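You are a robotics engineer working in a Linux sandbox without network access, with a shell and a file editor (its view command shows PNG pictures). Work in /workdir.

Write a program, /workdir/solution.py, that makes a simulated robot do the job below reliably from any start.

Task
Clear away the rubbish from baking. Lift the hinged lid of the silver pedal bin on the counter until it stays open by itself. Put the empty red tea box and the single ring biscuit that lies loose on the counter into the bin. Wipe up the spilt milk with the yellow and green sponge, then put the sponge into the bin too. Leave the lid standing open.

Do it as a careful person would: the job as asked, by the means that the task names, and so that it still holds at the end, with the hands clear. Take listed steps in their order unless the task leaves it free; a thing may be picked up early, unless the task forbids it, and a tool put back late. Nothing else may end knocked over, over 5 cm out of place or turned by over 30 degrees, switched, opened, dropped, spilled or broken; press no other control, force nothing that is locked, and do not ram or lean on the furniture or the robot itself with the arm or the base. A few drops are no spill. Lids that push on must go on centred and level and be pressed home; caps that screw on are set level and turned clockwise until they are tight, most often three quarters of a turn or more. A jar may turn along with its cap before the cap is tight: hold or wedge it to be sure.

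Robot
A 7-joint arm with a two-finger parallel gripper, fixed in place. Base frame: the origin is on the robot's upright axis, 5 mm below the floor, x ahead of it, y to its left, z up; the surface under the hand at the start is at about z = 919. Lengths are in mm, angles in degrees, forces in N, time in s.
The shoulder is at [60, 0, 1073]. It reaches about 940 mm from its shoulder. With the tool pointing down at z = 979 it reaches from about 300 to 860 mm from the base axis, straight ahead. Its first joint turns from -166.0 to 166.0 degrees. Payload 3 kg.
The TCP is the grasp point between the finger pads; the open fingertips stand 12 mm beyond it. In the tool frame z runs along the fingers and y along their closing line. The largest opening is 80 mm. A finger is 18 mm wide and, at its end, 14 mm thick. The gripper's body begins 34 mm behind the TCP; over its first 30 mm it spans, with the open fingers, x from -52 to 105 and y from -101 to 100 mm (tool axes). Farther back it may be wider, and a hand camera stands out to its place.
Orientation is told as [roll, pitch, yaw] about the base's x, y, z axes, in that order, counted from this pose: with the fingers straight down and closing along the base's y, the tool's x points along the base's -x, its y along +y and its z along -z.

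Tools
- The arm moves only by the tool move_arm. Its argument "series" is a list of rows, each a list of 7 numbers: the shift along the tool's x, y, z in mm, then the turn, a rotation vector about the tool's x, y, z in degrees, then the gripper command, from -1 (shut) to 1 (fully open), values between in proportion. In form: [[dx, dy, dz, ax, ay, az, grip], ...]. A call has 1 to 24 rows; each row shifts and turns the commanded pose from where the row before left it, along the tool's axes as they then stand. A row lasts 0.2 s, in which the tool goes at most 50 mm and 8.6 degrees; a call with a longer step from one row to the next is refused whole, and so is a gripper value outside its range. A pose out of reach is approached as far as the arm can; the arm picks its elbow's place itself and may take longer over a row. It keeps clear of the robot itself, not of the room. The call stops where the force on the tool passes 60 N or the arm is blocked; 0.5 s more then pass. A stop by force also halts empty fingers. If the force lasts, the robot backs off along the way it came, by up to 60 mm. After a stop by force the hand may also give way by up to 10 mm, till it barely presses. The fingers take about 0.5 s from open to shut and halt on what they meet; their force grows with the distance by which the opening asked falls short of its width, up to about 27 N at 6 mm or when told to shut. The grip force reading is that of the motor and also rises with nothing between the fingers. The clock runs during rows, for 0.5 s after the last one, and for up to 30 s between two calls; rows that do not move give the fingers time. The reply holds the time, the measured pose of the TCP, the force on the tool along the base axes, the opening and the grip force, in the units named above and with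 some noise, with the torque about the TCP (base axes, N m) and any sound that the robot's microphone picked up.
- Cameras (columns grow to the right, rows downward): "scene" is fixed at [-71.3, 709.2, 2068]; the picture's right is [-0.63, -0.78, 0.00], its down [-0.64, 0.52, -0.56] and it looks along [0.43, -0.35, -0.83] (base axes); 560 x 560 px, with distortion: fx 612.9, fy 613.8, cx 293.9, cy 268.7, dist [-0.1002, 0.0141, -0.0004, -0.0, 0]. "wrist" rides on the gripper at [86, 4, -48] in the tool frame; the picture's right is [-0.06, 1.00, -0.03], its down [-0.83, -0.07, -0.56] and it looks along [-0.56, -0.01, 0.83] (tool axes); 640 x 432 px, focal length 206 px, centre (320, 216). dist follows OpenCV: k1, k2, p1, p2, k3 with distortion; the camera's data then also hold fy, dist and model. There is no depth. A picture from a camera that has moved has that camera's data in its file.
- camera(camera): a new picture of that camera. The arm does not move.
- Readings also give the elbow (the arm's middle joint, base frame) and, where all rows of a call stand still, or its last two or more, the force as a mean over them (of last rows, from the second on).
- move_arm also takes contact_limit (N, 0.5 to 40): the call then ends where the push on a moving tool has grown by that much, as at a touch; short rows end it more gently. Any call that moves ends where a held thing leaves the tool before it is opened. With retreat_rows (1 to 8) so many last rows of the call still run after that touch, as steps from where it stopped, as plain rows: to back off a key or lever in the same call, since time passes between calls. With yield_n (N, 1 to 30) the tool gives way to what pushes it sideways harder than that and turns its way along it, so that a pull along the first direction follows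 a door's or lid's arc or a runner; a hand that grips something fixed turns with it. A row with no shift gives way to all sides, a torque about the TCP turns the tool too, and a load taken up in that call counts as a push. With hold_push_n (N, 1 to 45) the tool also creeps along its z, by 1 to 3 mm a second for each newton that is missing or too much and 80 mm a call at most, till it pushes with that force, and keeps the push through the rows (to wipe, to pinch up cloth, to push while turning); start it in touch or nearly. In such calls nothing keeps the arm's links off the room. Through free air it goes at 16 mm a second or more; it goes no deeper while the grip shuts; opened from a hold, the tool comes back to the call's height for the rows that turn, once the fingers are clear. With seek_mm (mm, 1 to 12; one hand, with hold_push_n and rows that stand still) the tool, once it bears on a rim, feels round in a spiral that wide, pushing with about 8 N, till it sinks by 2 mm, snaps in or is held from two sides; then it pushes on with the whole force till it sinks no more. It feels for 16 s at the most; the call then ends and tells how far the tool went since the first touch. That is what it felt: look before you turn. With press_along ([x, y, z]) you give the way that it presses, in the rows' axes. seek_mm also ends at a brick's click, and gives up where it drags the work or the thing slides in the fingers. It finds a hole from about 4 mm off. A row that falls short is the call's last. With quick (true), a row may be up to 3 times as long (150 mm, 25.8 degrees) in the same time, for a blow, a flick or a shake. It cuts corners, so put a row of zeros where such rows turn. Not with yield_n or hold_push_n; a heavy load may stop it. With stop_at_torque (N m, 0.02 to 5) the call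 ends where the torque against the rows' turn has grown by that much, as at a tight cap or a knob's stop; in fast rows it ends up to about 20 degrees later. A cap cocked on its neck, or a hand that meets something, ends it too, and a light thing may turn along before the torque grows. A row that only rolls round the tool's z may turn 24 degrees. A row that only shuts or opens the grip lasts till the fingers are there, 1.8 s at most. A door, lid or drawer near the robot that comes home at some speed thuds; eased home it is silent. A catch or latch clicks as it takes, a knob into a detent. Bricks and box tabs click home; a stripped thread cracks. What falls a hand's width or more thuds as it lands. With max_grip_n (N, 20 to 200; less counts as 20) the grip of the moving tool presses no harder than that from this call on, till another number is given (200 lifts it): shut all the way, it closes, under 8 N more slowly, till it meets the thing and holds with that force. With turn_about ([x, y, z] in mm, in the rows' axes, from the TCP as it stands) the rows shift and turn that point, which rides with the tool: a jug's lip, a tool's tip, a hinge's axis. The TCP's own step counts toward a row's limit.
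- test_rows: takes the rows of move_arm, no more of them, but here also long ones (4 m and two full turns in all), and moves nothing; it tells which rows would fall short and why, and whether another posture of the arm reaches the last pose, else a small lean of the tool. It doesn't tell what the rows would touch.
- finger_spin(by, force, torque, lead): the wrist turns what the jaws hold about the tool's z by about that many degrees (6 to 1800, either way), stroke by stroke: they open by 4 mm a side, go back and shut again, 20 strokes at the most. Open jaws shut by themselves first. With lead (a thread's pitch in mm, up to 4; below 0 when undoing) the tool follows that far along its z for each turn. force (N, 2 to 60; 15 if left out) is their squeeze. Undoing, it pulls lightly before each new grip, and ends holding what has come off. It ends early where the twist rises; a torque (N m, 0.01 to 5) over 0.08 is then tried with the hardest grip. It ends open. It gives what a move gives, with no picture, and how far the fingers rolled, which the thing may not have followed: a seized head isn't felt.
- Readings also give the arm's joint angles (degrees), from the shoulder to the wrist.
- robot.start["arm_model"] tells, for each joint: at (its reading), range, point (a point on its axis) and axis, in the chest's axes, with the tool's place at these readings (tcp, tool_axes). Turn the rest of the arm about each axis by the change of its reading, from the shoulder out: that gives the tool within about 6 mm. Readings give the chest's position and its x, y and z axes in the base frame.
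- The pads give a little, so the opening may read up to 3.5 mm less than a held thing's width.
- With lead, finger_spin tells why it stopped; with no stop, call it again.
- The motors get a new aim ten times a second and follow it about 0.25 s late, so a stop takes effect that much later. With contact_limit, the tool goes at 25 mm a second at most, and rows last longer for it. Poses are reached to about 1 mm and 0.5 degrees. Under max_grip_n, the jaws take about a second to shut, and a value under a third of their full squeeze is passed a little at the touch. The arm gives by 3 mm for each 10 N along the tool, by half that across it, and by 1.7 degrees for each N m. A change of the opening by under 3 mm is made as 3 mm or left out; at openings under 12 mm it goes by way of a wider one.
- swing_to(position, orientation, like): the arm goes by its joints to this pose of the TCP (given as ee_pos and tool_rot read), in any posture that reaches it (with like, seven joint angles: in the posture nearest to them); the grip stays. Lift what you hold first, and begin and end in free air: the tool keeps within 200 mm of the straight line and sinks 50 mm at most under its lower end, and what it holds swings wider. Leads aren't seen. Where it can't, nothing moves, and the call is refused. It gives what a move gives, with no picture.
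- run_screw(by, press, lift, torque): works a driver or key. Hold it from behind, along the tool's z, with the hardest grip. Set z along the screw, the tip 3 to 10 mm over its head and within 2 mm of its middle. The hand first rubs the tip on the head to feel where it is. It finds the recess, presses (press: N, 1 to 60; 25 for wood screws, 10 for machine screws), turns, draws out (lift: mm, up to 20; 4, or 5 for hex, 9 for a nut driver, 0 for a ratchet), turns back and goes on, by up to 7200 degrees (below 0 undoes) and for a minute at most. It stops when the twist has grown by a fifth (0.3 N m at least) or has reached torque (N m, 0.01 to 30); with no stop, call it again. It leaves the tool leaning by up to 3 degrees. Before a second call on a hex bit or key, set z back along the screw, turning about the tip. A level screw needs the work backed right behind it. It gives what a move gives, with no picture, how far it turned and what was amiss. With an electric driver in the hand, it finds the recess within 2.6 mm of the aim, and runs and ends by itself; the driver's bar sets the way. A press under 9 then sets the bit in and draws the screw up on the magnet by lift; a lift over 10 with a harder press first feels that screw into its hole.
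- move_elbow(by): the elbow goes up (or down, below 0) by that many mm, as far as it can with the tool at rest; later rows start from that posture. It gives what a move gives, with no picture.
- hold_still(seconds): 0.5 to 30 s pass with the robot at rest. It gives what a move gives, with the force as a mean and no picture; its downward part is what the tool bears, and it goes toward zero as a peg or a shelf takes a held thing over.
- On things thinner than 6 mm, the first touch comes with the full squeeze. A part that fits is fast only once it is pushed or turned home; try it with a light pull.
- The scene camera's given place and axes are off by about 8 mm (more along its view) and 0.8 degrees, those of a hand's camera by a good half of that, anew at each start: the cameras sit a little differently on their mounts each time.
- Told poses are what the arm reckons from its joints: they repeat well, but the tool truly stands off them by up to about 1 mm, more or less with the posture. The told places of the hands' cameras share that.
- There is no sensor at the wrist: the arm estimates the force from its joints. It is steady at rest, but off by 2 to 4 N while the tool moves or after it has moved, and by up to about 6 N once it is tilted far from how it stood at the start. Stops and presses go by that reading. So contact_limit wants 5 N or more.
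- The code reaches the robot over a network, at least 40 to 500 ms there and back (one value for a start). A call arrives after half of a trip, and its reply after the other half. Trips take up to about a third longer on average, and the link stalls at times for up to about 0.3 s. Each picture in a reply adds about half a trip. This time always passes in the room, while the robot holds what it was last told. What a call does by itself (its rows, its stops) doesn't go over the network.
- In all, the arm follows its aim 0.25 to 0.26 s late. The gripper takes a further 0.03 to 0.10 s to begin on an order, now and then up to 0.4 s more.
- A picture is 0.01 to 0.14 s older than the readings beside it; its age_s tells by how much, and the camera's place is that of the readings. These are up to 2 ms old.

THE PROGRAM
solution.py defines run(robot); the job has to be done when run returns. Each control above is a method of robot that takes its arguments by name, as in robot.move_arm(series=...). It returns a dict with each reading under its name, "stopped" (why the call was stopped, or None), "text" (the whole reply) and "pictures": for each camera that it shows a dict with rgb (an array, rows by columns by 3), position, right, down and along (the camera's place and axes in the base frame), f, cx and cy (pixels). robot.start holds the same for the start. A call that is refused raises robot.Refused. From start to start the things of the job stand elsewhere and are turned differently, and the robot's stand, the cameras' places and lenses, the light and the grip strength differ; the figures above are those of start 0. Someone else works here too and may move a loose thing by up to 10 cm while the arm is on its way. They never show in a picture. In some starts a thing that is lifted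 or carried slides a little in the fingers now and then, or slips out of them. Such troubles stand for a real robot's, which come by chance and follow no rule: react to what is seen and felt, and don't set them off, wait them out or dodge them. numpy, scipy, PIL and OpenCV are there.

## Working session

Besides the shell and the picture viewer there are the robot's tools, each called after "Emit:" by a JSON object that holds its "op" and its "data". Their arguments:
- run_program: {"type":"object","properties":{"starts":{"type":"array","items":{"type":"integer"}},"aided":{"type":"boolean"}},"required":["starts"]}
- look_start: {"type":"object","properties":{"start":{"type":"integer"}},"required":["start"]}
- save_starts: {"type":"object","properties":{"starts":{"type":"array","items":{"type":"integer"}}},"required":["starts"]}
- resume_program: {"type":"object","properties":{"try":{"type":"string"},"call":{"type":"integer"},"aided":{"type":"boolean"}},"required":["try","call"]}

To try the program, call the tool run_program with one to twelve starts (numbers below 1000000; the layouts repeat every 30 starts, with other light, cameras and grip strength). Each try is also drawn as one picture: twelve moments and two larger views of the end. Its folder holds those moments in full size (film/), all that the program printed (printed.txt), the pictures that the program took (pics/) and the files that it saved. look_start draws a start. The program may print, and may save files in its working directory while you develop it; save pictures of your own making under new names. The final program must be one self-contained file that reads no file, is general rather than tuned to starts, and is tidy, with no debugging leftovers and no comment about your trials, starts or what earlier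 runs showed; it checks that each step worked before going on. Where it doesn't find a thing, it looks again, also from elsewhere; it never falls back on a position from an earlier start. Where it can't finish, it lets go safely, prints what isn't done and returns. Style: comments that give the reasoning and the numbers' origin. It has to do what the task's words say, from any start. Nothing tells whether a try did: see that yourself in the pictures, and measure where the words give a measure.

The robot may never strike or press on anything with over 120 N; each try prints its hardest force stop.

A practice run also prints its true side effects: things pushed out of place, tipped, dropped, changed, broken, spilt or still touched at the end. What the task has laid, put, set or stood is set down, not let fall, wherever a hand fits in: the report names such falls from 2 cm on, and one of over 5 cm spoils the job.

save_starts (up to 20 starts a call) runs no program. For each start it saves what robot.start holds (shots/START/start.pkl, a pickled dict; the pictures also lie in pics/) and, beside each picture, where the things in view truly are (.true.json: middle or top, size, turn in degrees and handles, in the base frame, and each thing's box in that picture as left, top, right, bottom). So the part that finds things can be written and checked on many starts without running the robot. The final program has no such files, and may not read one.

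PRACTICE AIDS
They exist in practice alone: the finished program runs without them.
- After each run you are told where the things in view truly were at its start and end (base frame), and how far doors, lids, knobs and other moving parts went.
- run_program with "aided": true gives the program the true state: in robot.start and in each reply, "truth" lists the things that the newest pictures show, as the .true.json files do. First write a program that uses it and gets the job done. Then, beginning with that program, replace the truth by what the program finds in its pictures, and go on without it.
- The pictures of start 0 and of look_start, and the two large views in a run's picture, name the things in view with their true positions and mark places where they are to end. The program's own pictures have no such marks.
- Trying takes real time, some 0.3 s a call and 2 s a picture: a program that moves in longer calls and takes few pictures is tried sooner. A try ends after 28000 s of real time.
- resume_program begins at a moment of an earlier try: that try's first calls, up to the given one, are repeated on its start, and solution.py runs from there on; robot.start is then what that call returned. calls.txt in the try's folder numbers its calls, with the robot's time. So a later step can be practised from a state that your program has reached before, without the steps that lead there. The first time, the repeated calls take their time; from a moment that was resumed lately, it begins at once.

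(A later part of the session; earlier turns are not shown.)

Emit:
{"op": "run_program", "data": {"starts": [156,157,158,159,160,161]}}

```text
start 156: the program ran to its end; ended at 368 s after 172 calls; force stops 0; side effects: none; picture: runs/062_start156/film.png
truly, at the start (base frame, mm): pedal bin lid middle [597.0, 2.0, 1286.0], turned to -0.0 degrees (shut 0.0, open 94.0); ring biscuit middle [581.0, -371.0, 929.0], turned 164.0 degrees; pedal bin middle [598.0, 2.0, 1095.0], turned -87.0 degrees; tea box middle [596.0, -675.0, 960.0], turned 163.0 degrees; sponge middle [401.0, -429.0, 939.0]; pedal middle [449.0, -7.0, 961.0], turned to -0.0 degrees (shut 0.0, open 6.0)
truly, at the end (base frame, mm): pedal bin lid middle [736.0, 10.0, 1398.0], turned to 89.4 degrees (shut 0.0, open 94.0); pedal bin middle [598.0, 2.0, 1095.0], turned -87.0 degrees; sponge middle [600.0, 3.0, 1117.0]
truly, parts that move: pedal bin lid turns from 0 (shut) to 94 (open) degrees: -0 at the start, -0 to 89.4 on the way, 89.4 at the end; pedal turns from 0 (shut) to 6 (open) degrees: -0 at the start, -0 to -0 on the way, -0 at the end; kitchen scale tare button slides from 0 (shut) to 2 (open) mm: -0 at the start, -0 to -0 on the way, -0 at the end
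done: open the lid
done: put the tea box into the bin
done: put the biscuit into the bin
done: wipe up the milk
done: put the sponge into the bin
done: leave the lid standing open

start 157: the program ran to its end; ended at 479 s after 208 calls; force stops 0; side effects: none; picture: runs/062_start157/film.png
truly, at the start (base frame, mm): pedal bin lid middle [610.0, 450.0, 1271.0], turned to -0.0 degrees (shut 0.0, open 94.0); ring biscuit middle [637.0, 281.0, 914.0], turned -99.0 degrees; pedal bin middle [611.0, 450.0, 1080.0], turned -76.0 degrees; tea box middle [503.0, -118.0, 947.0], turned -34.0 degrees; sponge middle [403.0, 2.0, 924.0]
truly, at the end (base frame, mm): pedal bin lid middle [748.0, 483.0, 1382.0], turned to 90.8 degrees (shut 0.0, open 94.0); pedal bin middle [611.0, 450.0, 1080.0], turned -76.0 degrees; sponge middle [619.0, 462.0, 1107.0]
truly, parts that move: pedal bin lid turns from 0 (shut) to 94 (open) degrees: -0 at the start, -0 to 90.8 on the way, 90.8 at the end; pedal turns from 0 (shut) to 6 (open) degrees: -0 at the start, -0 to -0 on the way, -0 at the end; spice drawer slides from 0 (shut) to 380 (open) mm: 0 at the start, 0 to 0 on the way, 0 at the end; dial turns from 0 (shut) to 355 (open) degrees: 0 at the start, 0 to 0 on the way, 0 at the end
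done: open the lid
  trouble: it slipped out of the fingers
  trouble: it slipped out of the fingers
done: put the tea box into the bin
done: put the biscuit into the bin
done: wipe up the milk
done: put the sponge into the bin
done: leave the lid standing open

start 158: the program ran to its end; ended at 354 s after 164 calls; force stops 0; side effects: none; picture: runs/062_start158/film.png
truly, at the start (base frame, mm): pedal bin lid middle [273.0, 652.0, 1282.0], turned to -0.0 degrees (shut 0.0, open 94.0); ring biscuit middle [426.0, 206.0, 926.0], turned -169.0 degrees; pedal bin middle [274.0, 653.0, 1092.0], turned -36.0 degrees; tea box middle [671.0, 135.0, 957.0], turned -126.0 degrees; sponge middle [194.0, 298.0, 935.0]
truly, at the end (base frame, mm): pedal bin lid middle [357.0, 766.0, 1394.0], turned to 90.4 degrees (shut 0.0, open 94.0); pedal bin middle [274.0, 653.0, 1092.0], turned -36.0 degrees; tea box middle [275.0, 663.0, 1019.0], turned 51.0 degrees; sponge middle [270.0, 650.0, 1123.0]
truly, parts that move: pedal bin lid turns from 0 (shut) to 94 (open) degrees: -0 at the start, -0 to 90.4 on the way, 90.4 at the end; pedal turns from 0 (shut) to 6 (open) degrees: -0 at the start, -0 to -0 on the way, -0 at the end; spice drawer slides from 0 (shut) to 380 (open) mm: 0 at the start, 0 to 0 on the way, 0 at the end; dial turns from 0 (shut) to 355 (open) degrees: 0 at the start, 0 to 0 on the way, 0 at the end
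done: open the lid
done: put the tea box into the bin
done: put the biscuit into the bin
done: wipe up the milk
done: put the sponge into the bin
done: leave the lid standing open

start 159: the program ran to its end; ended at 318 s after 163 calls; force stops 0; side effects: none; picture: runs/062_start159/film.png
truly, at the start (base frame, mm): pedal bin lid middle [413.0, 518.0, 1276.0], turned to -0.0 degrees (shut 0.0, open 94.0); ring biscuit middle [607.0, 305.0, 919.0], turned -68.0 degrees; pedal bin middle [413.0, 519.0, 1085.0], turned -25.0 degrees; tea box middle [697.0, 88.0, 953.0], turned -41.0 degrees; sponge middle [418.0, 166.0, 929.0]
truly, at the end (base frame, mm): pedal bin lid middle [474.0, 647.0, 1388.0], turned to 91.1 degrees (shut 0.0, open 94.0); pedal bin middle [413.0, 519.0, 1085.0], turned -25.0 degrees; sponge middle [415.0, 513.0, 1113.0]
truly, parts that move: pedal bin lid turns from 0 (shut) to 94 (open) degrees: -0 at the start, -0 to 91.1 on the way, 91.1 at the end; pedal turns from 0 (shut) to 6 (open) degrees: -0 at the start, -0 to -0 on the way, -0 at the end; spice drawer slides from 0 (shut) to 380 (open) mm: 0 at the start, 0 to 0 on the way, 0 at the end
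done: open the lid
done: put the tea box into the bin
done: put the biscuit into the bin
done: wipe up the milk
done: put the sponge into the bin
done: leave the lid standing open

start 160: the program ran to its end; ended at 399 s after 181 calls; force stops 0; side effects: none; picture: runs/062_start160/film.png
truly, at the start (base frame, mm): pedal bin lid middle [173.0, 674.0, 1273.0], turned to -0.0 degrees (shut 0.0, open 94.0); ring biscuit middle [380.0, 369.0, 917.0], turned -64.0 degrees; pedal bin middle [173.0, 675.0, 1083.0], turned 1.0 degrees; tea box middle [772.0, 450.0, 948.0], turned 65.0 degrees; sponge middle [608.0, 558.0, 926.0]
truly, at the end (base frame, mm): pedal bin lid middle [170.0, 815.0, 1385.0], turned to 90.6 degrees (shut 0.0, open 94.0); pedal bin middle [173.0, 675.0, 1083.0], turned 1.0 degrees; tea box middle [177.0, 663.0, 1003.0], turned -24.0 degrees; sponge middle [176.0, 653.0, 1102.0]
truly, parts that move: pedal bin lid turns from 0 (shut) to 94 (open) degrees: -0 at the start, -0 to 90.6 on the way, 90.6 at the end; pedal turns from 0 (shut) to 6 (open) degrees: -0 at the start, -0 to -0 on the way, -0 at the end; kitchen scale tare button slides from 0 (shut) to 2 (open) mm: -0 at the start, -0 to -0 on the way, -0 at the end; spice drawer slides from 0 (shut) to 380 (open) mm: 0 at the start, 0 to 0 on the way, 0 at the end
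done: open the lid
done: put the tea box into the bin
done: put the biscuit into the bin
done: wipe up the milk
done: put the sponge into the bin
done: leave the lid standing open

start 161: the program ran to its end; ended at 340 s after 166 calls; force stops 0; side effects: none; picture: runs/062_start161/film.png
truly, at the start (base frame, mm): pedal bin lid middle [375.0, 509.0, 1284.0], turned to -0.0 degrees (shut 0.0, open 94.0); ring biscuit middle [291.0, 298.0, 927.0], turned -10.0 degrees; pedal bin middle [375.0, 510.0, 1093.0], turned -35.0 degrees; tea box middle [706.0, -11.0, 960.0], turned -20.0 degrees; sponge middle [566.0, 274.0, 937.0]
truly, at the end (base frame, mm): pedal bin lid middle [454.0, 624.0, 1396.0], turned to 89.8 degrees (shut 0.0, open 94.0); pedal bin middle [375.0, 510.0, 1093.0], turned -35.0 degrees; sponge middle [372.0, 511.0, 1114.0]
truly, parts that move: pedal bin lid turns from 0 (shut) to 94 (open) degrees: -0 at the start, -0 to 89.8 on the way, 89.8 at the end; pedal turns from 0 (shut) to 6 (open) degrees: -0 at the start, -0 to -0 on the way, -0 at the end; spice drawer slides from 0 (shut) to 380 (open) mm: 0 at the start, 0 to 0 on the way, 0 at the end; kitchen scale tare button slides from 0 (shut) to 2 (open) mm: -0 at the start, -0 to -0 on the way, -0 at the end
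done: open the lid
done: put the tea box into the bin
done: put the biscuit into the bin
done: wipe up the milk
done: put the sponge into the bin
done: leave the lid standing open
```

Emit:
{"op": "run_program", "data": {"starts": [163,177,192,207,209,175]}}

```text
start 163: the program ran to its end; ended at 365 s after 164 calls; force stops 0; side effects: none; picture: runs/063_start163/film.png
truly, at the start (base frame, mm): pedal bin lid middle [453.0, 468.0, 1270.0], turned to -0.0 degrees (shut 0.0, open 94.0); ring biscuit middle [457.0, 229.0, 913.0], turned -139.0 degrees; pedal bin middle [454.0, 468.0, 1079.0], turned -55.0 degrees; tea box middle [681.0, 124.0, 946.0], turned 21.0 degrees; sponge middle [742.0, -15.0, 923.0]
truly, at the end (base frame, mm): pedal bin lid middle [568.0, 549.0, 1382.0], turned to 90.1 degrees (shut 0.0, open 94.0); pedal bin middle [454.0, 468.0, 1079.0], turned -55.0 degrees; tea box middle [456.0, 472.0, 999.0], turned 68.0 degrees; sponge middle [464.0, 481.0, 1097.0]
truly, parts that move: pedal bin lid turns from 0 (shut) to 94 (open) degrees: -0 at the start, -0 to 90.1 on the way, 90.1 at the end; pedal turns from 0 (shut) to 6 (open) degrees: -0 at the start, -0 to -0 on the way, -0 at the end; spice drawer slides from 0 (shut) to 380 (open) mm: 0 at the start, 0 to 0 on the way, 0 at the end; kitchen scale tare button slides from 0 (shut) to 2 (open) mm: -0 at the start, -0 to -0 on the way, -0 at the end
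done: open the lid
done: put the tea box into the bin
done: put the biscuit into the bin
done: wipe up the milk
done: put the sponge into the bin
done: leave the lid standing open

start 177: the program ran to its end; ended at 352 s after 172 calls; force stops 0; side effects: none; picture: runs/063_start177/film.png
truly, at the start (base frame, mm): pedal bin lid middle [55.0, 661.0, 1287.0], turned to -0.0 degrees (shut 0.0, open 94.0); ring biscuit middle [458.0, 476.0, 930.0], turned 153.0 degrees; pedal bin middle [55.0, 662.0, 1096.0], turned -14.0 degrees; tea box middle [660.0, 435.0, 964.0], turned -131.0 degrees; sponge middle [283.0, 353.0, 940.0]
truly, at the end (base frame, mm): pedal bin lid middle [89.0, 797.0, 1398.0], turned to 89.9 degrees (shut 0.0, open 94.0); pedal bin middle [55.0, 662.0, 1096.0], turned -14.0 degrees; tea box middle [48.0, 693.0, 1013.0], turned 88.0 degrees; sponge middle [56.0, 675.0, 1108.0]
truly, parts that move: pedal bin lid turns from 0 (shut) to 94 (open) degrees: -0 at the start, -0 to 89.9 on the way, 89.9 at the end; pedal turns from 0 (shut) to 6 (open) degrees: -0 at the start, -0 to -0 on the way, -0 at the end; kitchen scale tare button slides from 0 (shut) to 2 (open) mm: -0 at the start, -0 to -0 on the way, -0 at the end; spice drawer slides from 0 (shut) to 380 (open) mm: 0 at the start, 0 to 0 on the way, 0 at the end
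done: open the lid
done: put the tea box into the bin
done: put the biscuit into the bin
done: wipe up the milk
done: put the sponge into the bin
done: leave the lid standing open

start 192: the program ran to its end; ended at 390 s after 165 calls; force stops 0; side effects: none; picture: runs/063_start192/film.png
truly, at the start (base frame, mm): pedal bin lid middle [75.0, 639.0, 1273.0], turned to -0.0 degrees (shut 0.0, open 94.0); ring biscuit middle [121.0, 445.0, 916.0], turned -105.0 degrees; pedal bin middle [76.0, 640.0, 1082.0], turned -24.0 degrees; tea box middle [714.0, 426.0, 950.0], turned 20.0 degrees; sponge middle [555.0, 454.0, 926.0]
truly, at the end (base frame, mm): pedal bin lid middle [131.0, 767.0, 1385.0], turned to 90.1 degrees (shut 0.0, open 94.0); pedal bin middle [76.0, 640.0, 1082.0], turned -24.0 degrees; sponge middle [63.0, 642.0, 1102.0]
truly, parts that move: pedal bin lid turns from 0 (shut) to 94 (open) degrees: -0 at the start, -0 to 90.1 on the way, 90.1 at the end; pedal turns from 0 (shut) to 6 (open) degrees: -0 at the start, -0 to -0 on the way, -0 at the end; spice drawer slides from 0 (shut) to 380 (open) mm: 0 at the start, 0 to 0 on the way, 0 at the end; napkin drawer slides from 0 (shut) to 380 (open) mm: 0 at the start, 0 to 0 on the way, 0 at the end; dial turns from 0 (shut) to 355 (open) degrees: 0 at the start, 0 to 0 on the way, 0 at the end; kitchen scale tare button slides from 0 (shut) to 2 (open) mm: -0 at the start, -0 to -0 on the way, -0 at the end
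done: open the lid
done: put the tea box into the bin
done: put the biscuit into the bin
done: wipe up the milk
done: put the sponge into the bin
done: leave the lid standing open

start 207: the program ran to its end; ended at 329 s after 165 calls; force stops 0; side effects: none; picture: runs/063_start207/film.png
truly, at the start (base frame, mm): pedal bin lid middle [55.0, 661.0, 1287.0], turned to -0.0 degrees (shut 0.0, open 94.0); ring biscuit middle [458.0, 476.0, 930.0], turned 153.0 degrees; pedal bin middle [55.0, 662.0, 1096.0], turned -14.0 degrees; tea box middle [660.0, 435.0, 964.0], turned -131.0 degrees; sponge middle [283.0, 353.0, 940.0]
truly, at the end (base frame, mm): pedal bin lid middle [89.0, 797.0, 1398.0], turned to 90.0 degrees (shut 0.0, open 94.0); pedal bin middle [55.0, 662.0, 1096.0], turned -14.0 degrees; tea box middle [45.0, 673.0, 1013.0], turned 164.0 degrees; sponge middle [53.0, 660.0, 1108.0]
truly, parts that move: pedal bin lid turns from 0 (shut) to 94 (open) degrees: -0 at the start, -0 to 90 on the way, 90 at the end; pedal turns from 0 (shut) to 6 (open) degrees: -0 at the start, -0 to -0 on the way, -0 at the end; kitchen scale tare button slides from 0 (shut) to 2 (open) mm: -0 at the start, -0 to -0 on the way, -0 at the end; spice drawer slides from 0 (shut) to 380 (open) mm: 0 at the start, 0 to 0 on the way, 0 at the end
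done: open the lid
done: put the tea box into the bin
done: put the biscuit into the bin
done: wipe up the milk
done: put the sponge into the bin
done: leave the lid standing open

start 209: the program ran to its end; ended at 406 s after 176 calls; force stops 0; side effects: none; picture: runs/063_start209/film.png
truly, at the start (base frame, mm): pedal bin lid middle [187.0, 688.0, 1285.0], turned to -0.0 degrees (shut 0.0, open 94.0); ring biscuit middle [304.0, 560.0, 928.0], turned 174.0 degrees; pedal bin middle [188.0, 688.0, 1094.0], turned -56.0 degrees; tea box middle [541.0, 214.0, 960.0], turned -131.0 degrees; sponge middle [423.0, 323.0, 938.0]
truly, at the end (base frame, mm): pedal bin lid middle [305.0, 767.0, 1397.0], turned to 90.7 degrees (shut 0.0, open 94.0); pedal bin middle [188.0, 688.0, 1094.0], turned -56.0 degrees; sponge middle [180.0, 697.0, 1109.0]
truly, parts that move: pedal bin lid turns from 0 (shut) to 94 (open) degrees: -0 at the start, -0 to 90.7 on the way, 90.7 at the end; pedal turns from 0 (shut) to 6 (open) degrees: -0 at the start, -0 to -0 on the way, -0 at the end; kitchen scale tare button slides from 0 (shut) to 2 (open) mm: -0 at the start, -0 to -0 on the way, -0 at the end; dial turns from 0 (shut) to 355 (open) degrees: 0 at the start, 0 to 0 on the way, 0 at the end
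done: open the lid
done: put the tea box into the bin
done: put the biscuit into the bin
done: wipe up the milk
done: put the sponge into the bin
done: leave the lid standing open

start 175: the program ran to its end; ended at 375 s after 191 calls; force stops 0; side effects: none; picture: runs/063_start175/film.png
truly, at the start (base frame, mm): pedal bin lid middle [357.0, 542.0, 1275.0], turned to -0.0 degrees (shut 0.0, open 94.0); ring biscuit middle [402.0, 336.0, 918.0], turned -61.0 degrees; pedal bin middle [357.0, 543.0, 1084.0], turned -8.0 degrees; tea box middle [685.0, 470.0, 948.0], turned 175.0 degrees; sponge middle [807.0, 271.0, 928.0]
truly, at the end (base frame, mm): pedal bin lid middle [378.0, 681.0, 1387.0], turned to 90.2 degrees (shut 0.0, open 94.0); pedal bin middle [357.0, 543.0, 1084.0], turned -8.0 degrees; sponge middle [363.0, 555.0, 1095.0]
truly, parts that move: pedal bin lid turns from 0 (shut) to 94 (open) degrees: -0 at the start, -0 to 90.2 on the way, 90.2 at the end; pedal turns from 0 (shut) to 6 (open) degrees: -0 at the start, -0 to -0 on the way, -0 at the end; spice drawer slides from 0 (shut) to 380 (open) mm: 0 at the start, 0 to 0 on the way, 0 at the end; kitchen scale tare button slides from 0 (shut) to 2 (open) mm: -0 at the start, -0 to -0 on the way, -0 at the end; dial turns from 0 (shut) to 355 (open) degrees: 0 at the start, 0 to 0 on the way, 0 at the end
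done: open the lid
done: put the tea box into the bin
done: put the biscuit into the bin
done: wipe up the milk
done: put the sponge into the bin
done: leave the lid standing open
```

```bash
cd /workdir; md5sum solution.py dev/final_062.py; ls runs | tail -13; python3 dev/verify.py '062*' '063*'
```

```text
cfb4a8e972e6820f0a6372c8c5e24044  solution.py
cfb4a8e972e6820f0a6372c8c5e24044  dev/final_062.py
061_start179
062_start156
062_start157
062_start158
062_start159
062_start160
062_start161
063_start163
063_start175
063_start177
063_start192
063_start207
063_start209
```

View /workdir/view/v.png

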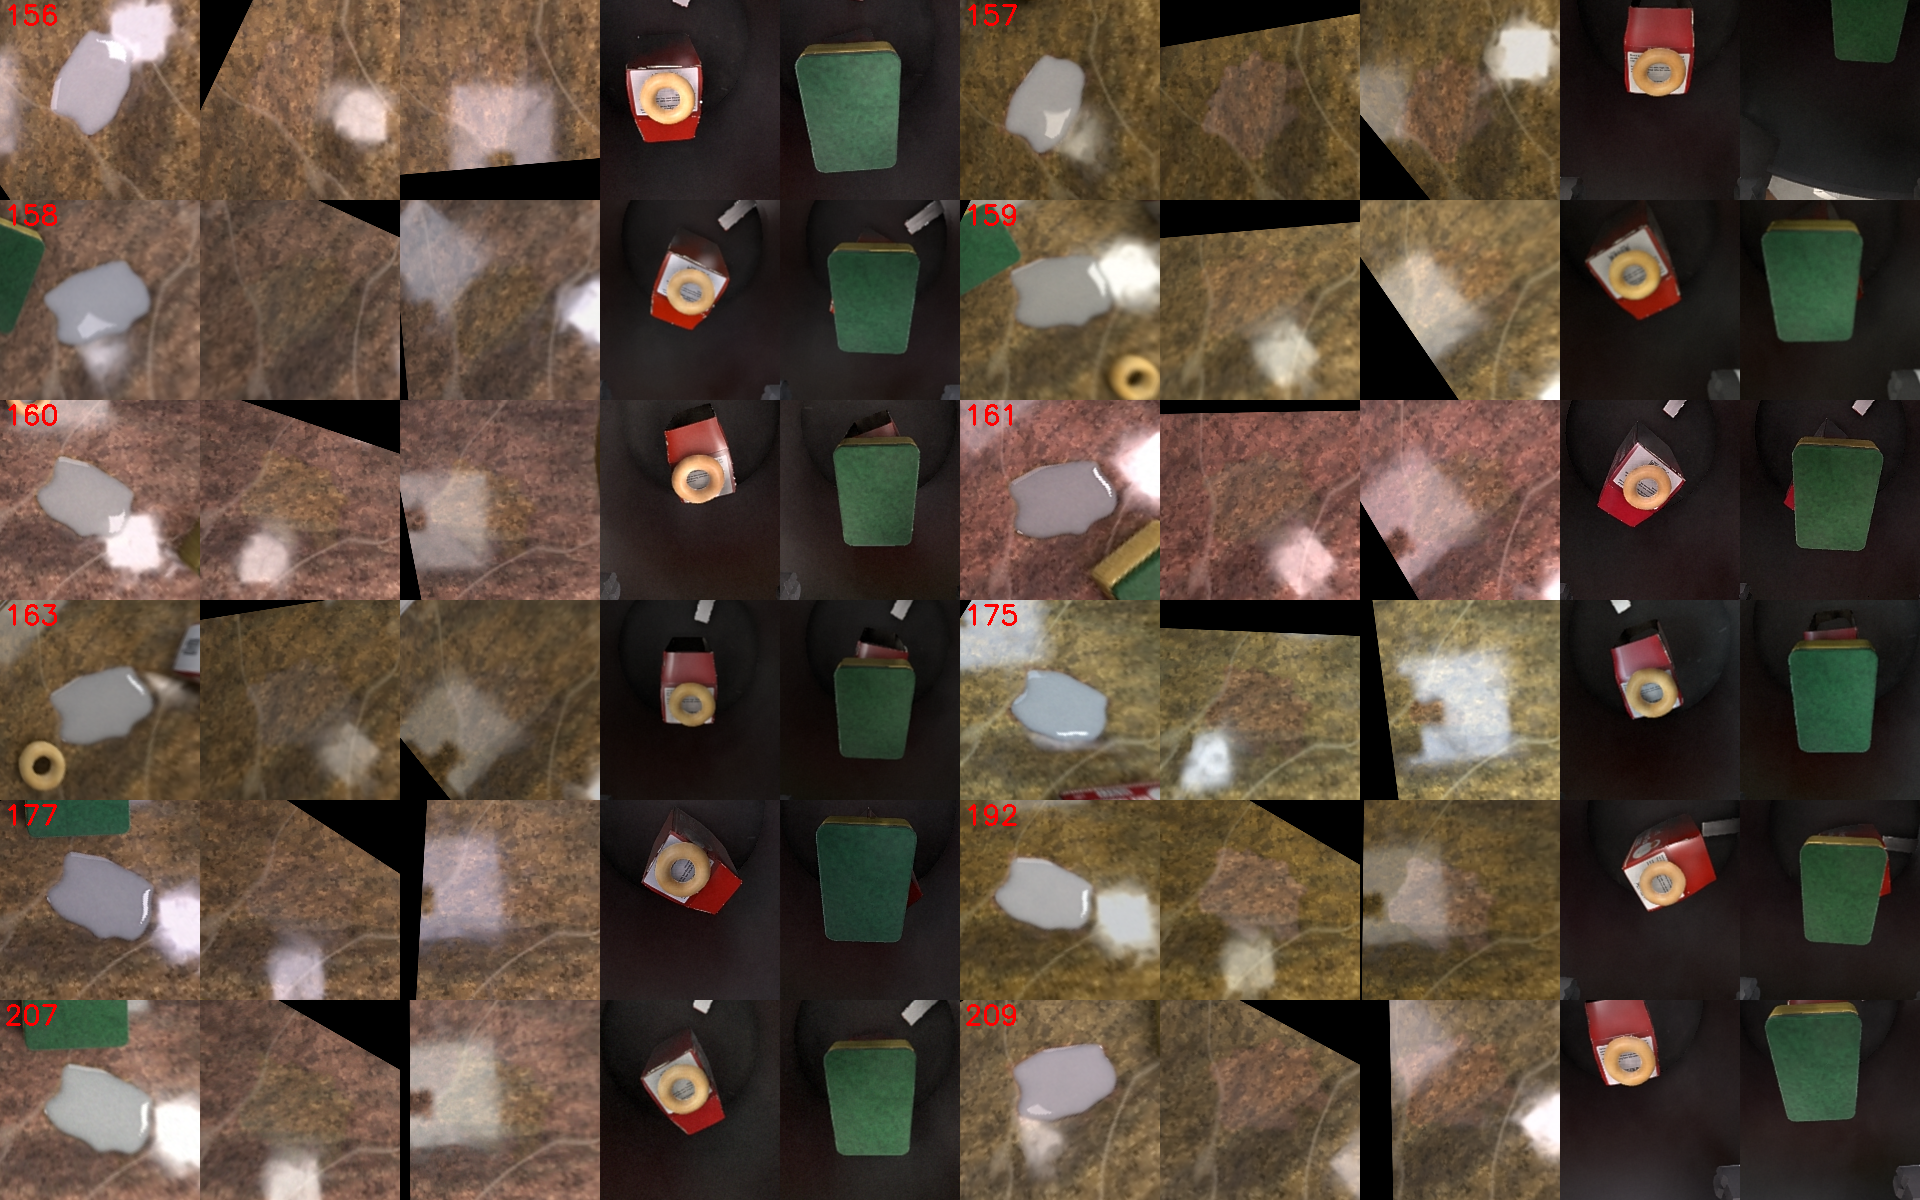

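View /workdir/runs/062_start157/film.png

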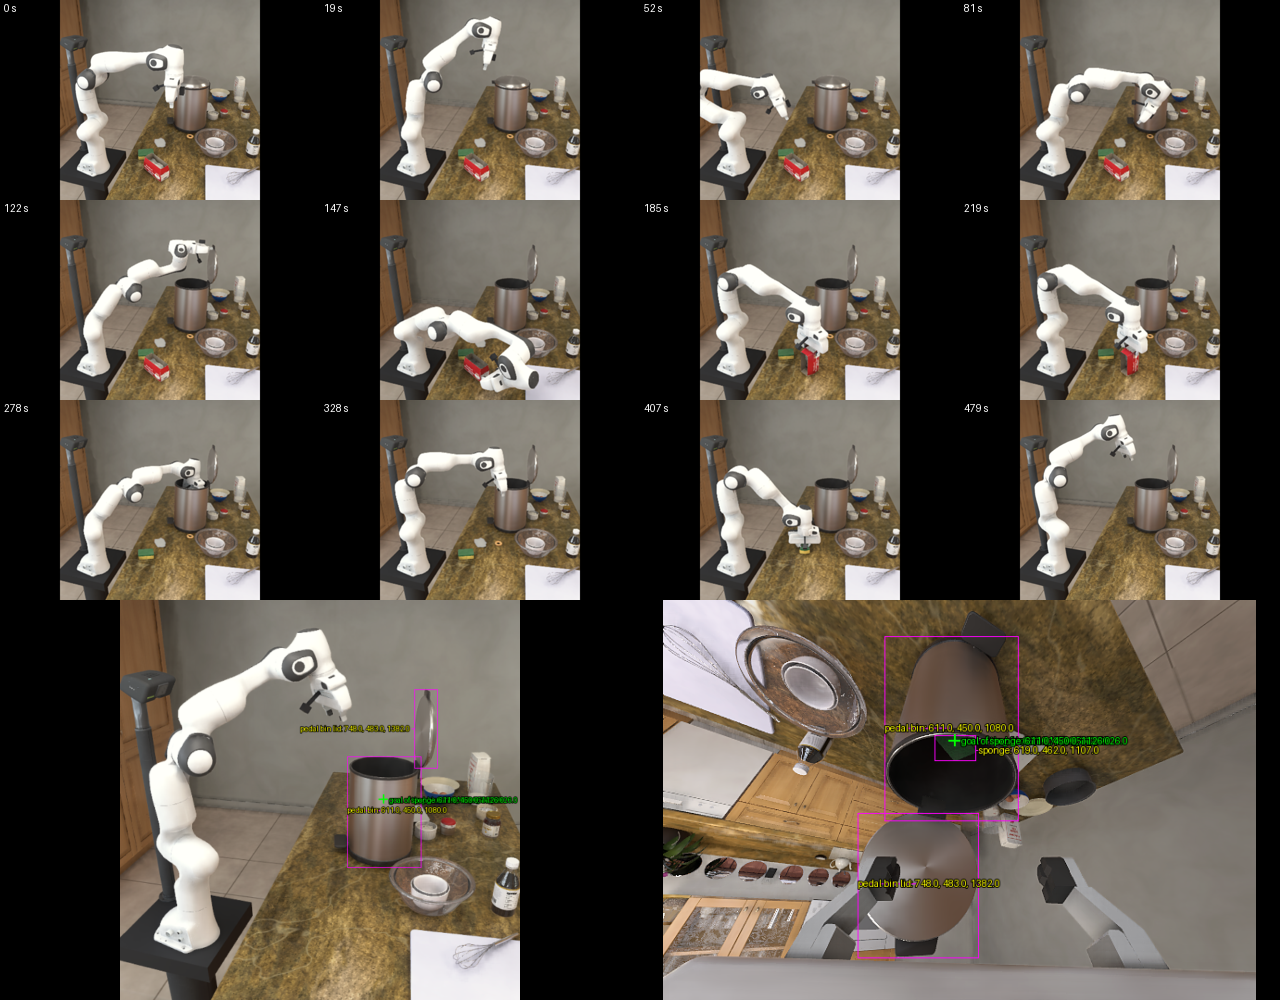

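Emit:
{"op": "run_program", "data": {"starts": [164,165,166,167,168,169]}}

```text
start 164: the program ran to its end; ended at 325 s after 166 calls; force stops 0; side effects: none; picture: runs/064_start164/film.png
truly, at the start (base frame, mm): pedal bin lid middle [330.0, 495.0, 1285.0], turned to -0.0 degrees (shut 0.0, open 94.0); ring biscuit middle [342.0, 145.0, 928.0], turned 51.0 degrees; pedal bin middle [330.0, 496.0, 1094.0], turned -28.0 degrees; tea box middle [683.0, -35.0, 963.0], turned -100.0 degrees; sponge middle [480.0, 44.0, 938.0]
truly, at the end (base frame, mm): pedal bin lid middle [396.0, 619.0, 1397.0], turned to 90.2 degrees (shut 0.0, open 94.0); pedal bin middle [330.0, 496.0, 1094.0], turned -28.0 degrees; tea box middle [330.0, 498.0, 1020.0], turned 136.0 degrees; sponge middle [331.0, 508.0, 1124.0]
truly, parts that move: pedal bin lid turns from 0 (shut) to 94 (open) degrees: -0 at the start, -0 to 90.2 on the way, 90.2 at the end; pedal turns from 0 (shut) to 6 (open) degrees: -0 at the start, -0 to -0 on the way, -0 at the end; kitchen scale tare button slides from 0 (shut) to 2 (open) mm: -0 at the start, -0 to -0 on the way, -0 at the end; spice drawer slides from 0 (shut) to 380 (open) mm: 0 at the start, 0 to 0 on the way, 0 at the end
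done: open the lid
done: put the tea box into the bin
done: put the biscuit into the bin
done: wipe up the milk
done: put the sponge into the bin
done: leave the lid standing open

start 165: the program ran to its end; ended at 331 s after 170 calls; force stops 0; side effects: none; picture: runs/064_start165/film.png
truly, at the start (base frame, mm): pedal bin lid middle [289.0, 603.0, 1272.0], turned to -0.0 degrees (shut 0.0, open 94.0); ring biscuit middle [467.0, 380.0, 916.0], turned -147.0 degrees; pedal bin middle [290.0, 604.0, 1081.0], turned -52.0 degrees; tea box middle [515.0, 261.0, 947.0], turned 172.0 degrees; sponge middle [555.0, 105.0, 925.0]
truly, at the end (base frame, mm): pedal bin lid middle [401.0, 689.0, 1384.0], turned to 90.5 degrees (shut 0.0, open 94.0); pedal bin middle [290.0, 604.0, 1081.0], turned -52.0 degrees; sponge middle [295.0, 604.0, 1113.0]
truly, parts that move: pedal bin lid turns from 0 (shut) to 94 (open) degrees: -0 at the start, -0 to 90.5 on the way, 90.5 at the end; pedal turns from 0 (shut) to 6 (open) degrees: -0 at the start, -0 to -0 on the way, -0 at the end; spice drawer slides from 0 (shut) to 380 (open) mm: 0 at the start, 0 to 0 on the way, 0 at the end; kitchen scale tare button slides from 0 (shut) to 2 (open) mm: -0 at the start, -0 to -0 on the way, -0 at the end
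done: open the lid
done: put the tea box into the bin
done: put the biscuit into the bin
done: wipe up the milk
done: put the sponge into the bin
done: leave the lid standing open

start 166: the program ran to its end; ended at 335 s after 168 calls; force stops 0; side effects: none; picture: runs/064_start166/film.png
truly, at the start (base frame, mm): pedal bin lid middle [700.0, -70.0, 1268.0], turned to -0.0 degrees (shut 0.0, open 94.0); ring biscuit middle [550.0, -449.0, 911.0], turned 86.0 degrees; pedal bin middle [701.0, -70.0, 1078.0], turned -93.0 degrees; tea box middle [674.0, -639.0, 945.0], turned -168.0 degrees; sponge middle [408.0, -580.0, 922.0]; pedal middle [551.0, -62.0, 944.0], turned to -0.0 degrees (shut 0.0, open 6.0)
truly, at the end (base frame, mm): pedal bin lid middle [841.0, -78.0, 1380.0], turned to 90.4 degrees (shut 0.0, open 94.0); pedal bin middle [701.0, -70.0, 1078.0], turned -93.0 degrees; tea box middle [701.0, -70.0, 1001.0], turned -80.0 degrees; sponge middle [709.0, -64.0, 1101.0]
truly, parts that move: pedal bin lid turns from 0 (shut) to 94 (open) degrees: -0 at the start, -0 to 90.4 on the way, 90.4 at the end; pedal turns from 0 (shut) to 6 (open) degrees: -0 at the start, -0 to -0 on the way, -0 at the end; kitchen scale tare button slides from 0 (shut) to 2 (open) mm: -0 at the start, -0 to -0 on the way, -0 at the end
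done: open the lid
done: put the tea box into the bin
done: put the biscuit into the bin
done: wipe up the milk
done: put the sponge into the bin
done: leave the lid standing open

start 167: the program ran to its end; ended at 347 s after 163 calls; force stops 0; side effects: none; picture: runs/064_start167/film.png
truly, at the start (base frame, mm): pedal bin lid middle [476.0, 490.0, 1277.0], turned to -0.0 degrees (shut 0.0, open 94.0); ring biscuit middle [699.0, 81.0, 921.0], turned 118.0 degrees; pedal bin middle [476.0, 491.0, 1087.0], turned -32.0 degrees; tea box middle [797.0, -39.0, 954.0], turned -135.0 degrees; sponge middle [606.0, -28.0, 930.0]
truly, at the end (base frame, mm): pedal bin lid middle [551.0, 611.0, 1389.0], turned to 90.6 degrees (shut 0.0, open 94.0); pedal bin middle [476.0, 491.0, 1087.0], turned -32.0 degrees; sponge middle [493.0, 492.0, 1110.0]
truly, parts that move: pedal bin lid turns from 0 (shut) to 94 (open) degrees: -0 at the start, -0 to 90.6 on the way, 90.6 at the end; pedal turns from 0 (shut) to 6 (open) degrees: -0 at the start, -0 to -0 on the way, -0 at the end; spice drawer slides from 0 (shut) to 380 (open) mm: 0 at the start, 0 to 0 on the way, 0 at the end; kitchen scale tare button slides from 0 (shut) to 2 (open) mm: -0 at the start, -0 to -0 on the way, -0 at the end; dial turns from 0 (shut) to 355 (open) degrees: 0 at the start, 0 to 0 on the way, 0 at the end
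done: open the lid
done: put the tea box into the bin
done: put the biscuit into the bin
done: wipe up the milk
done: put the sponge into the bin
done: leave the lid standing open

start 168: the program ran to its end; ended at 359 s after 177 calls; force stops 0; side effects: none; picture: runs/064_start168/film.png
truly, at the start (base frame, mm): pedal bin lid middle [481.0, 511.0, 1279.0], turned to -0.0 degrees (shut 0.0, open 94.0); ring biscuit middle [693.0, 283.0, 922.0], turned -144.0 degrees; pedal bin middle [482.0, 512.0, 1088.0], turned -60.0 degrees; tea box middle [754.0, 8.0, 955.0], turned -177.0 degrees; sponge middle [481.0, 82.0, 932.0]
truly, at the end (base frame, mm): pedal bin lid middle [604.0, 581.0, 1391.0], turned to 90.5 degrees (shut 0.0, open 94.0); pedal bin middle [482.0, 512.0, 1088.0], turned -60.0 degrees; sponge middle [476.0, 507.0, 1116.0]
truly, parts that move: pedal bin lid turns from 0 (shut) to 94 (open) degrees: -0 at the start, -0 to 90.5 on the way, 90.5 at the end; pedal turns from 0 (shut) to 6 (open) degrees: -0 at the start, -0 to -0 on the way, -0 at the end; kitchen scale tare button slides from 0 (shut) to 2 (open) mm: -0 at the start, -0 to -0 on the way, -0 at the end; dial turns from 0 (shut) to 355 (open) degrees: 0 at the start, 0 to 0 on the way, 0 at the end; spice drawer slides from 0 (shut) to 380 (open) mm: 0 at the start, 0 to 0 on the way, 0 at the end
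done: open the lid
  trouble: it slipped out of the fingers
done: put the tea box into the bin
done: put the biscuit into the bin
done: wipe up the milk
done: put the sponge into the bin
done: leave the lid standing open

start 169: the program ran to its end; ended at 431 s after 229 calls; force stops 0; side effects: none; picture: runs/064_start169/film.png
truly, at the start (base frame, mm): pedal bin lid middle [663.0, 73.0, 1268.0], turned to -0.0 degrees (shut 0.0, open 94.0); ring biscuit middle [620.0, -304.0, 912.0], turned 119.0 degrees; pedal bin middle [664.0, 73.0, 1078.0], turned -76.0 degrees; tea box middle [402.0, -398.0, 947.0], turned 107.0 degrees; sponge middle [541.0, -539.0, 922.0]; pedal middle [518.0, 38.0, 944.0], turned to -0.0 degrees (shut 0.0, open 6.0); kitchen scale tare button middle [620.0, 336.0, 924.0], slid to -0.0 (shut 0.0, open 2.0)
truly, at the end (base frame, mm): pedal bin lid middle [806.0, 110.0, 1379.0], turned to 94.0 degrees (shut 0.0, open 94.0); pedal bin middle [663.0, 74.0, 1078.0], turned -76.0 degrees; sponge middle [673.0, 71.0, 1106.0]
truly, parts that move: pedal bin lid turns from 0 (shut) to 94 (open) degrees: -0 at the start, -0 to 94 on the way, 94 at the end; pedal turns from 0 (shut) to 6 (open) degrees: -0 at the start, -0 to -0 on the way, -0 at the end; kitchen scale tare button slides from 0 (shut) to 2 (open) mm: -0 at the start, -0 to -0 on the way, -0 at the end; spice drawer slides from 0 (shut) to 380 (open) mm: 0 at the start, 0 to 0 on the way, 0 at the end; dial turns from 0 (shut) to 355 (open) degrees: 0 at the start, 0 to 0 on the way, 0 at the end
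done: open the lid
  trouble: the hand met something on its way into the bin
  trouble: the hand met something on its way into the bin
done: put the tea box into the bin
done: put the biscuit into the bin
done: wipe up the milk
done: put the sponge into the bin
done: leave the lid standing open
```

Emit:
{"op": "run_program", "data": {"starts": [170,171,172,173,174,176]}}

```text
start 170: the program ran to its end; ended at 366 s after 190 calls; force stops 0; side effects: none; picture: runs/065_start170/film.png
truly, at the start (base frame, mm): pedal bin lid middle [399.0, 454.0, 1279.0], turned to -0.0 degrees (shut 0.0, open 94.0); ring biscuit middle [485.0, 263.0, 923.0], turned -168.0 degrees; pedal bin middle [400.0, 454.0, 1088.0], turned -55.0 degrees; tea box middle [648.0, 166.0, 952.0], turned -56.0 degrees; sponge middle [699.0, -36.0, 932.0]
truly, at the end (base frame, mm): pedal bin lid middle [514.0, 535.0, 1391.0], turned to 90.3 degrees (shut 0.0, open 94.0); pedal bin middle [400.0, 454.0, 1088.0], turned -55.0 degrees; sponge middle [409.0, 463.0, 1100.0]
truly, parts that move: pedal bin lid turns from 0 (shut) to 94 (open) degrees: -0 at the start, -0 to 90.3 on the way, 90.3 at the end; pedal turns from 0 (shut) to 6 (open) degrees: -0 at the start, -0 to -0 on the way, -0 at the end; spice drawer slides from 0 (shut) to 380 (open) mm: 0 at the start, 0 to 0 on the way, 0 at the end; kitchen scale tare button slides from 0 (shut) to 2 (open) mm: -0 at the start, -0 to -0 on the way, -0 at the end
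done: open the lid
done: put the tea box into the bin
done: put the biscuit into the bin
done: wipe up the milk
done: put the sponge into the bin
done: leave the lid standing open

start 171: the program ran to its end; ended at 365 s after 165 calls; force stops 0; side effects: none; picture: runs/065_start171/film.png
truly, at the start (base frame, mm): pedal bin lid middle [508.0, 420.0, 1275.0], turned to -0.0 degrees (shut 0.0, open 94.0); ring biscuit middle [438.0, 196.0, 919.0], turned -90.0 degrees; pedal bin middle [508.0, 421.0, 1084.0], turned -51.0 degrees; tea box middle [752.0, -193.0, 951.0], turned 165.0 degrees; sponge middle [604.0, -37.0, 928.0]
truly, at the end (base frame, mm): pedal bin lid middle [615.0, 508.0, 1387.0], turned to 89.5 degrees (shut 0.0, open 94.0); pedal bin middle [508.0, 421.0, 1084.0], turned -51.0 degrees; sponge middle [524.0, 408.0, 1112.0]
truly, parts that move: pedal bin lid turns from 0 (shut) to 94 (open) degrees: -0 at the start, -0 to 89.5 on the way, 89.5 at the end; pedal turns from 0 (shut) to 6 (open) degrees: -0 at the start, -0 to -0 on the way, -0 at the end; spice drawer slides from 0 (shut) to 380 (open) mm: 0 at the start, 0 to 0 on the way, 0 at the end; dial turns from 0 (shut) to 355 (open) degrees: 0 at the start, 0 to 0 on the way, 0 at the end; kitchen scale tare button slides from 0 (shut) to 2 (open) mm: -0 at the start, -0 to -0 on the way, -0 at the end
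done: open the lid
done: put the tea box into the bin
done: put the biscuit into the bin
done: wipe up the milk
done: put the sponge into the bin
done: leave the lid standing open

start 172: the program ran to its end; ended at 394 s after 180 calls; force stops 0; side effects: none; picture: runs/065_start172/film.png
truly, at the start (base frame, mm): pedal bin lid middle [476.0, 497.0, 1275.0], turned to -0.0 degrees (shut 0.0, open 94.0); ring biscuit middle [428.0, 261.0, 918.0], turned 152.0 degrees; pedal bin middle [477.0, 498.0, 1084.0], turned -47.0 degrees; tea box middle [722.0, -64.0, 948.0], turned 73.0 degrees; sponge middle [728.0, 130.0, 928.0]
truly, at the end (base frame, mm): pedal bin lid middle [578.0, 592.0, 1387.0], turned to 89.6 degrees (shut 0.0, open 94.0); pedal bin middle [477.0, 498.0, 1084.0], turned -47.0 degrees; tea box middle [476.0, 511.0, 1002.0], turned -103.0 degrees; sponge middle [478.0, 498.0, 1100.0]
truly, parts that move: pedal bin lid turns from 0 (shut) to 94 (open) degrees: -0 at the start, -0 to 89.6 on the way, 89.6 at the end; pedal turns from 0 (shut) to 6 (open) degrees: -0 at the start, -0 to -0 on the way, -0 at the end; spice drawer slides from 0 (shut) to 380 (open) mm: 0 at the start, 0 to 0 on the way, 0 at the end; kitchen scale tare button slides from 0 (shut) to 2 (open) mm: -0 at the start, -0 to -0 on the way, -0 at the end
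done: open the lid
  trouble: it slipped out of the fingers
done: put the tea box into the bin
done: put the biscuit into the bin
done: wipe up the milk
done: put the sponge into the bin
done: leave the lid standing open

start 173: the program ran to its end; ended at 347 s after 174 calls; force stops 0; side effects: none; picture: runs/065_start173/film.png
truly, at the start (base frame, mm): pedal bin lid middle [681.0, 94.0, 1278.0], turned to -0.0 degrees (shut 0.0, open 94.0); ring biscuit middle [507.0, -71.0, 921.0], turned 65.0 degrees; pedal bin middle [682.0, 94.0, 1087.0], turned -82.0 degrees; tea box middle [664.0, -376.0, 951.0], turned -61.0 degrees; sponge middle [541.0, -476.0, 931.0]; pedal middle [533.0, 75.0, 953.0], turned to -0.0 degrees (shut 0.0, open 6.0)
truly, at the end (base frame, mm): pedal bin lid middle [819.0, 113.0, 1390.0], turned to 89.8 degrees (shut 0.0, open 94.0); pedal bin middle [682.0, 94.0, 1087.0], turned -82.0 degrees; sponge middle [685.0, 96.0, 1115.0]
truly, parts that move: pedal bin lid turns from 0 (shut) to 94 (open) degrees: -0 at the start, -0 to 89.8 on the way, 89.8 at the end; pedal turns from 0 (shut) to 6 (open) degrees: -0 at the start, -0 to -0 on the way, -0 at the end; spice drawer slides from 0 (shut) to 380 (open) mm: 0 at the start, 0 to 0 on the way, 0 at the end; dial turns from 0 (shut) to 355 (open) degrees: 0 at the start, 0 to 0 on the way, 0 at the end
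done: open the lid
  trouble: the arm did not get there (out of reach)
done: put the tea box into the bin
done: put the biscuit into the bin
done: wipe up the milk
done: put the sponge into the bin
done: leave the lid standing open

start 174: the program ran to its end; ended at 336 s after 163 calls; force stops 0; side effects: none; picture: runs/065_start174/film.png
truly, at the start (base frame, mm): pedal bin lid middle [511.0, 426.0, 1270.0], turned to -0.0 degrees (shut 0.0, open 94.0); ring biscuit middle [752.0, 140.0, 913.0], turned 41.0 degrees; pedal bin middle [512.0, 427.0, 1079.0], turned -48.0 degrees; tea box middle [826.0, -131.0, 946.0], turned -38.0 degrees; sponge middle [627.0, -42.0, 923.0]
truly, at the end (base frame, mm): pedal bin lid middle [616.0, 520.0, 1382.0], turned to 90.1 degrees (shut 0.0, open 94.0); pedal bin middle [512.0, 427.0, 1079.0], turned -48.0 degrees; sponge middle [514.0, 430.0, 1095.0]
truly, parts that move: pedal bin lid turns from 0 (shut) to 94 (open) degrees: -0 at the start, -0 to 90.1 on the way, 90.1 at the end; pedal turns from 0 (shut) to 6 (open) degrees: -0 at the start, -0 to -0 on the way, -0 at the end; spice drawer slides from 0 (shut) to 380 (open) mm: 0 at the start, 0 to 0 on the way, 0 at the end; kitchen scale tare button slides from 0 (shut) to 2 (open) mm: -0 at the start, -0 to -0 on the way, -0 at the end; dial turns from 0 (shut) to 355 (open) degrees: 0 at the start, 0 to 0 on the way, 0 at the end
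done: open the lid
done: put the tea box into the bin
done: put the biscuit into the bin
done: wipe up the milk
done: put the sponge into the bin
done: leave the lid standing open

start 176: the program ran to its end; ended at 339 s after 166 calls; force stops 0; side effects: none; picture: runs/065_start176/film.png
truly, at the start (base frame, mm): pedal bin lid middle [398.0, 521.0, 1280.0], turned to -0.0 degrees (shut 0.0, open 94.0); ring biscuit middle [495.0, 321.0, 924.0], turned -140.0 degrees; pedal bin middle [399.0, 521.0, 1090.0], turned -40.0 degrees; tea box middle [765.0, -17.0, 957.0], turned -105.0 degrees; sponge middle [564.0, 206.0, 933.0]
truly, at the end (base frame, mm): pedal bin lid middle [489.0, 630.0, 1392.0], turned to 90.6 degrees (shut 0.0, open 94.0); pedal bin middle [399.0, 521.0, 1090.0], turned -40.0 degrees; sponge middle [400.0, 515.0, 1101.0]
truly, parts that move: pedal bin lid turns from 0 (shut) to 94 (open) degrees: -0 at the start, -0 to 90.6 on the way, 90.6 at the end; pedal turns from 0 (shut) to 6 (open) degrees: -0 at the start, -0 to -0 on the way, -0 at the end; spice drawer slides from 0 (shut) to 380 (open) mm: 0 at the start, 0 to 0 on the way, 0 at the end; napkin drawer slides from 0 (shut) to 380 (open) mm: 0 at the start, 0 to 0 on the way, 0 at the end; dial turns from 0 (shut) to 355 (open) degrees: 0 at the start, 0 to 0 on the way, 0 at the end
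done: open the lid
done: put the tea box into the bin
done: put the biscuit into the bin
done: wipe up the milk
done: put the sponge into the bin
done: leave the lid standing open
```

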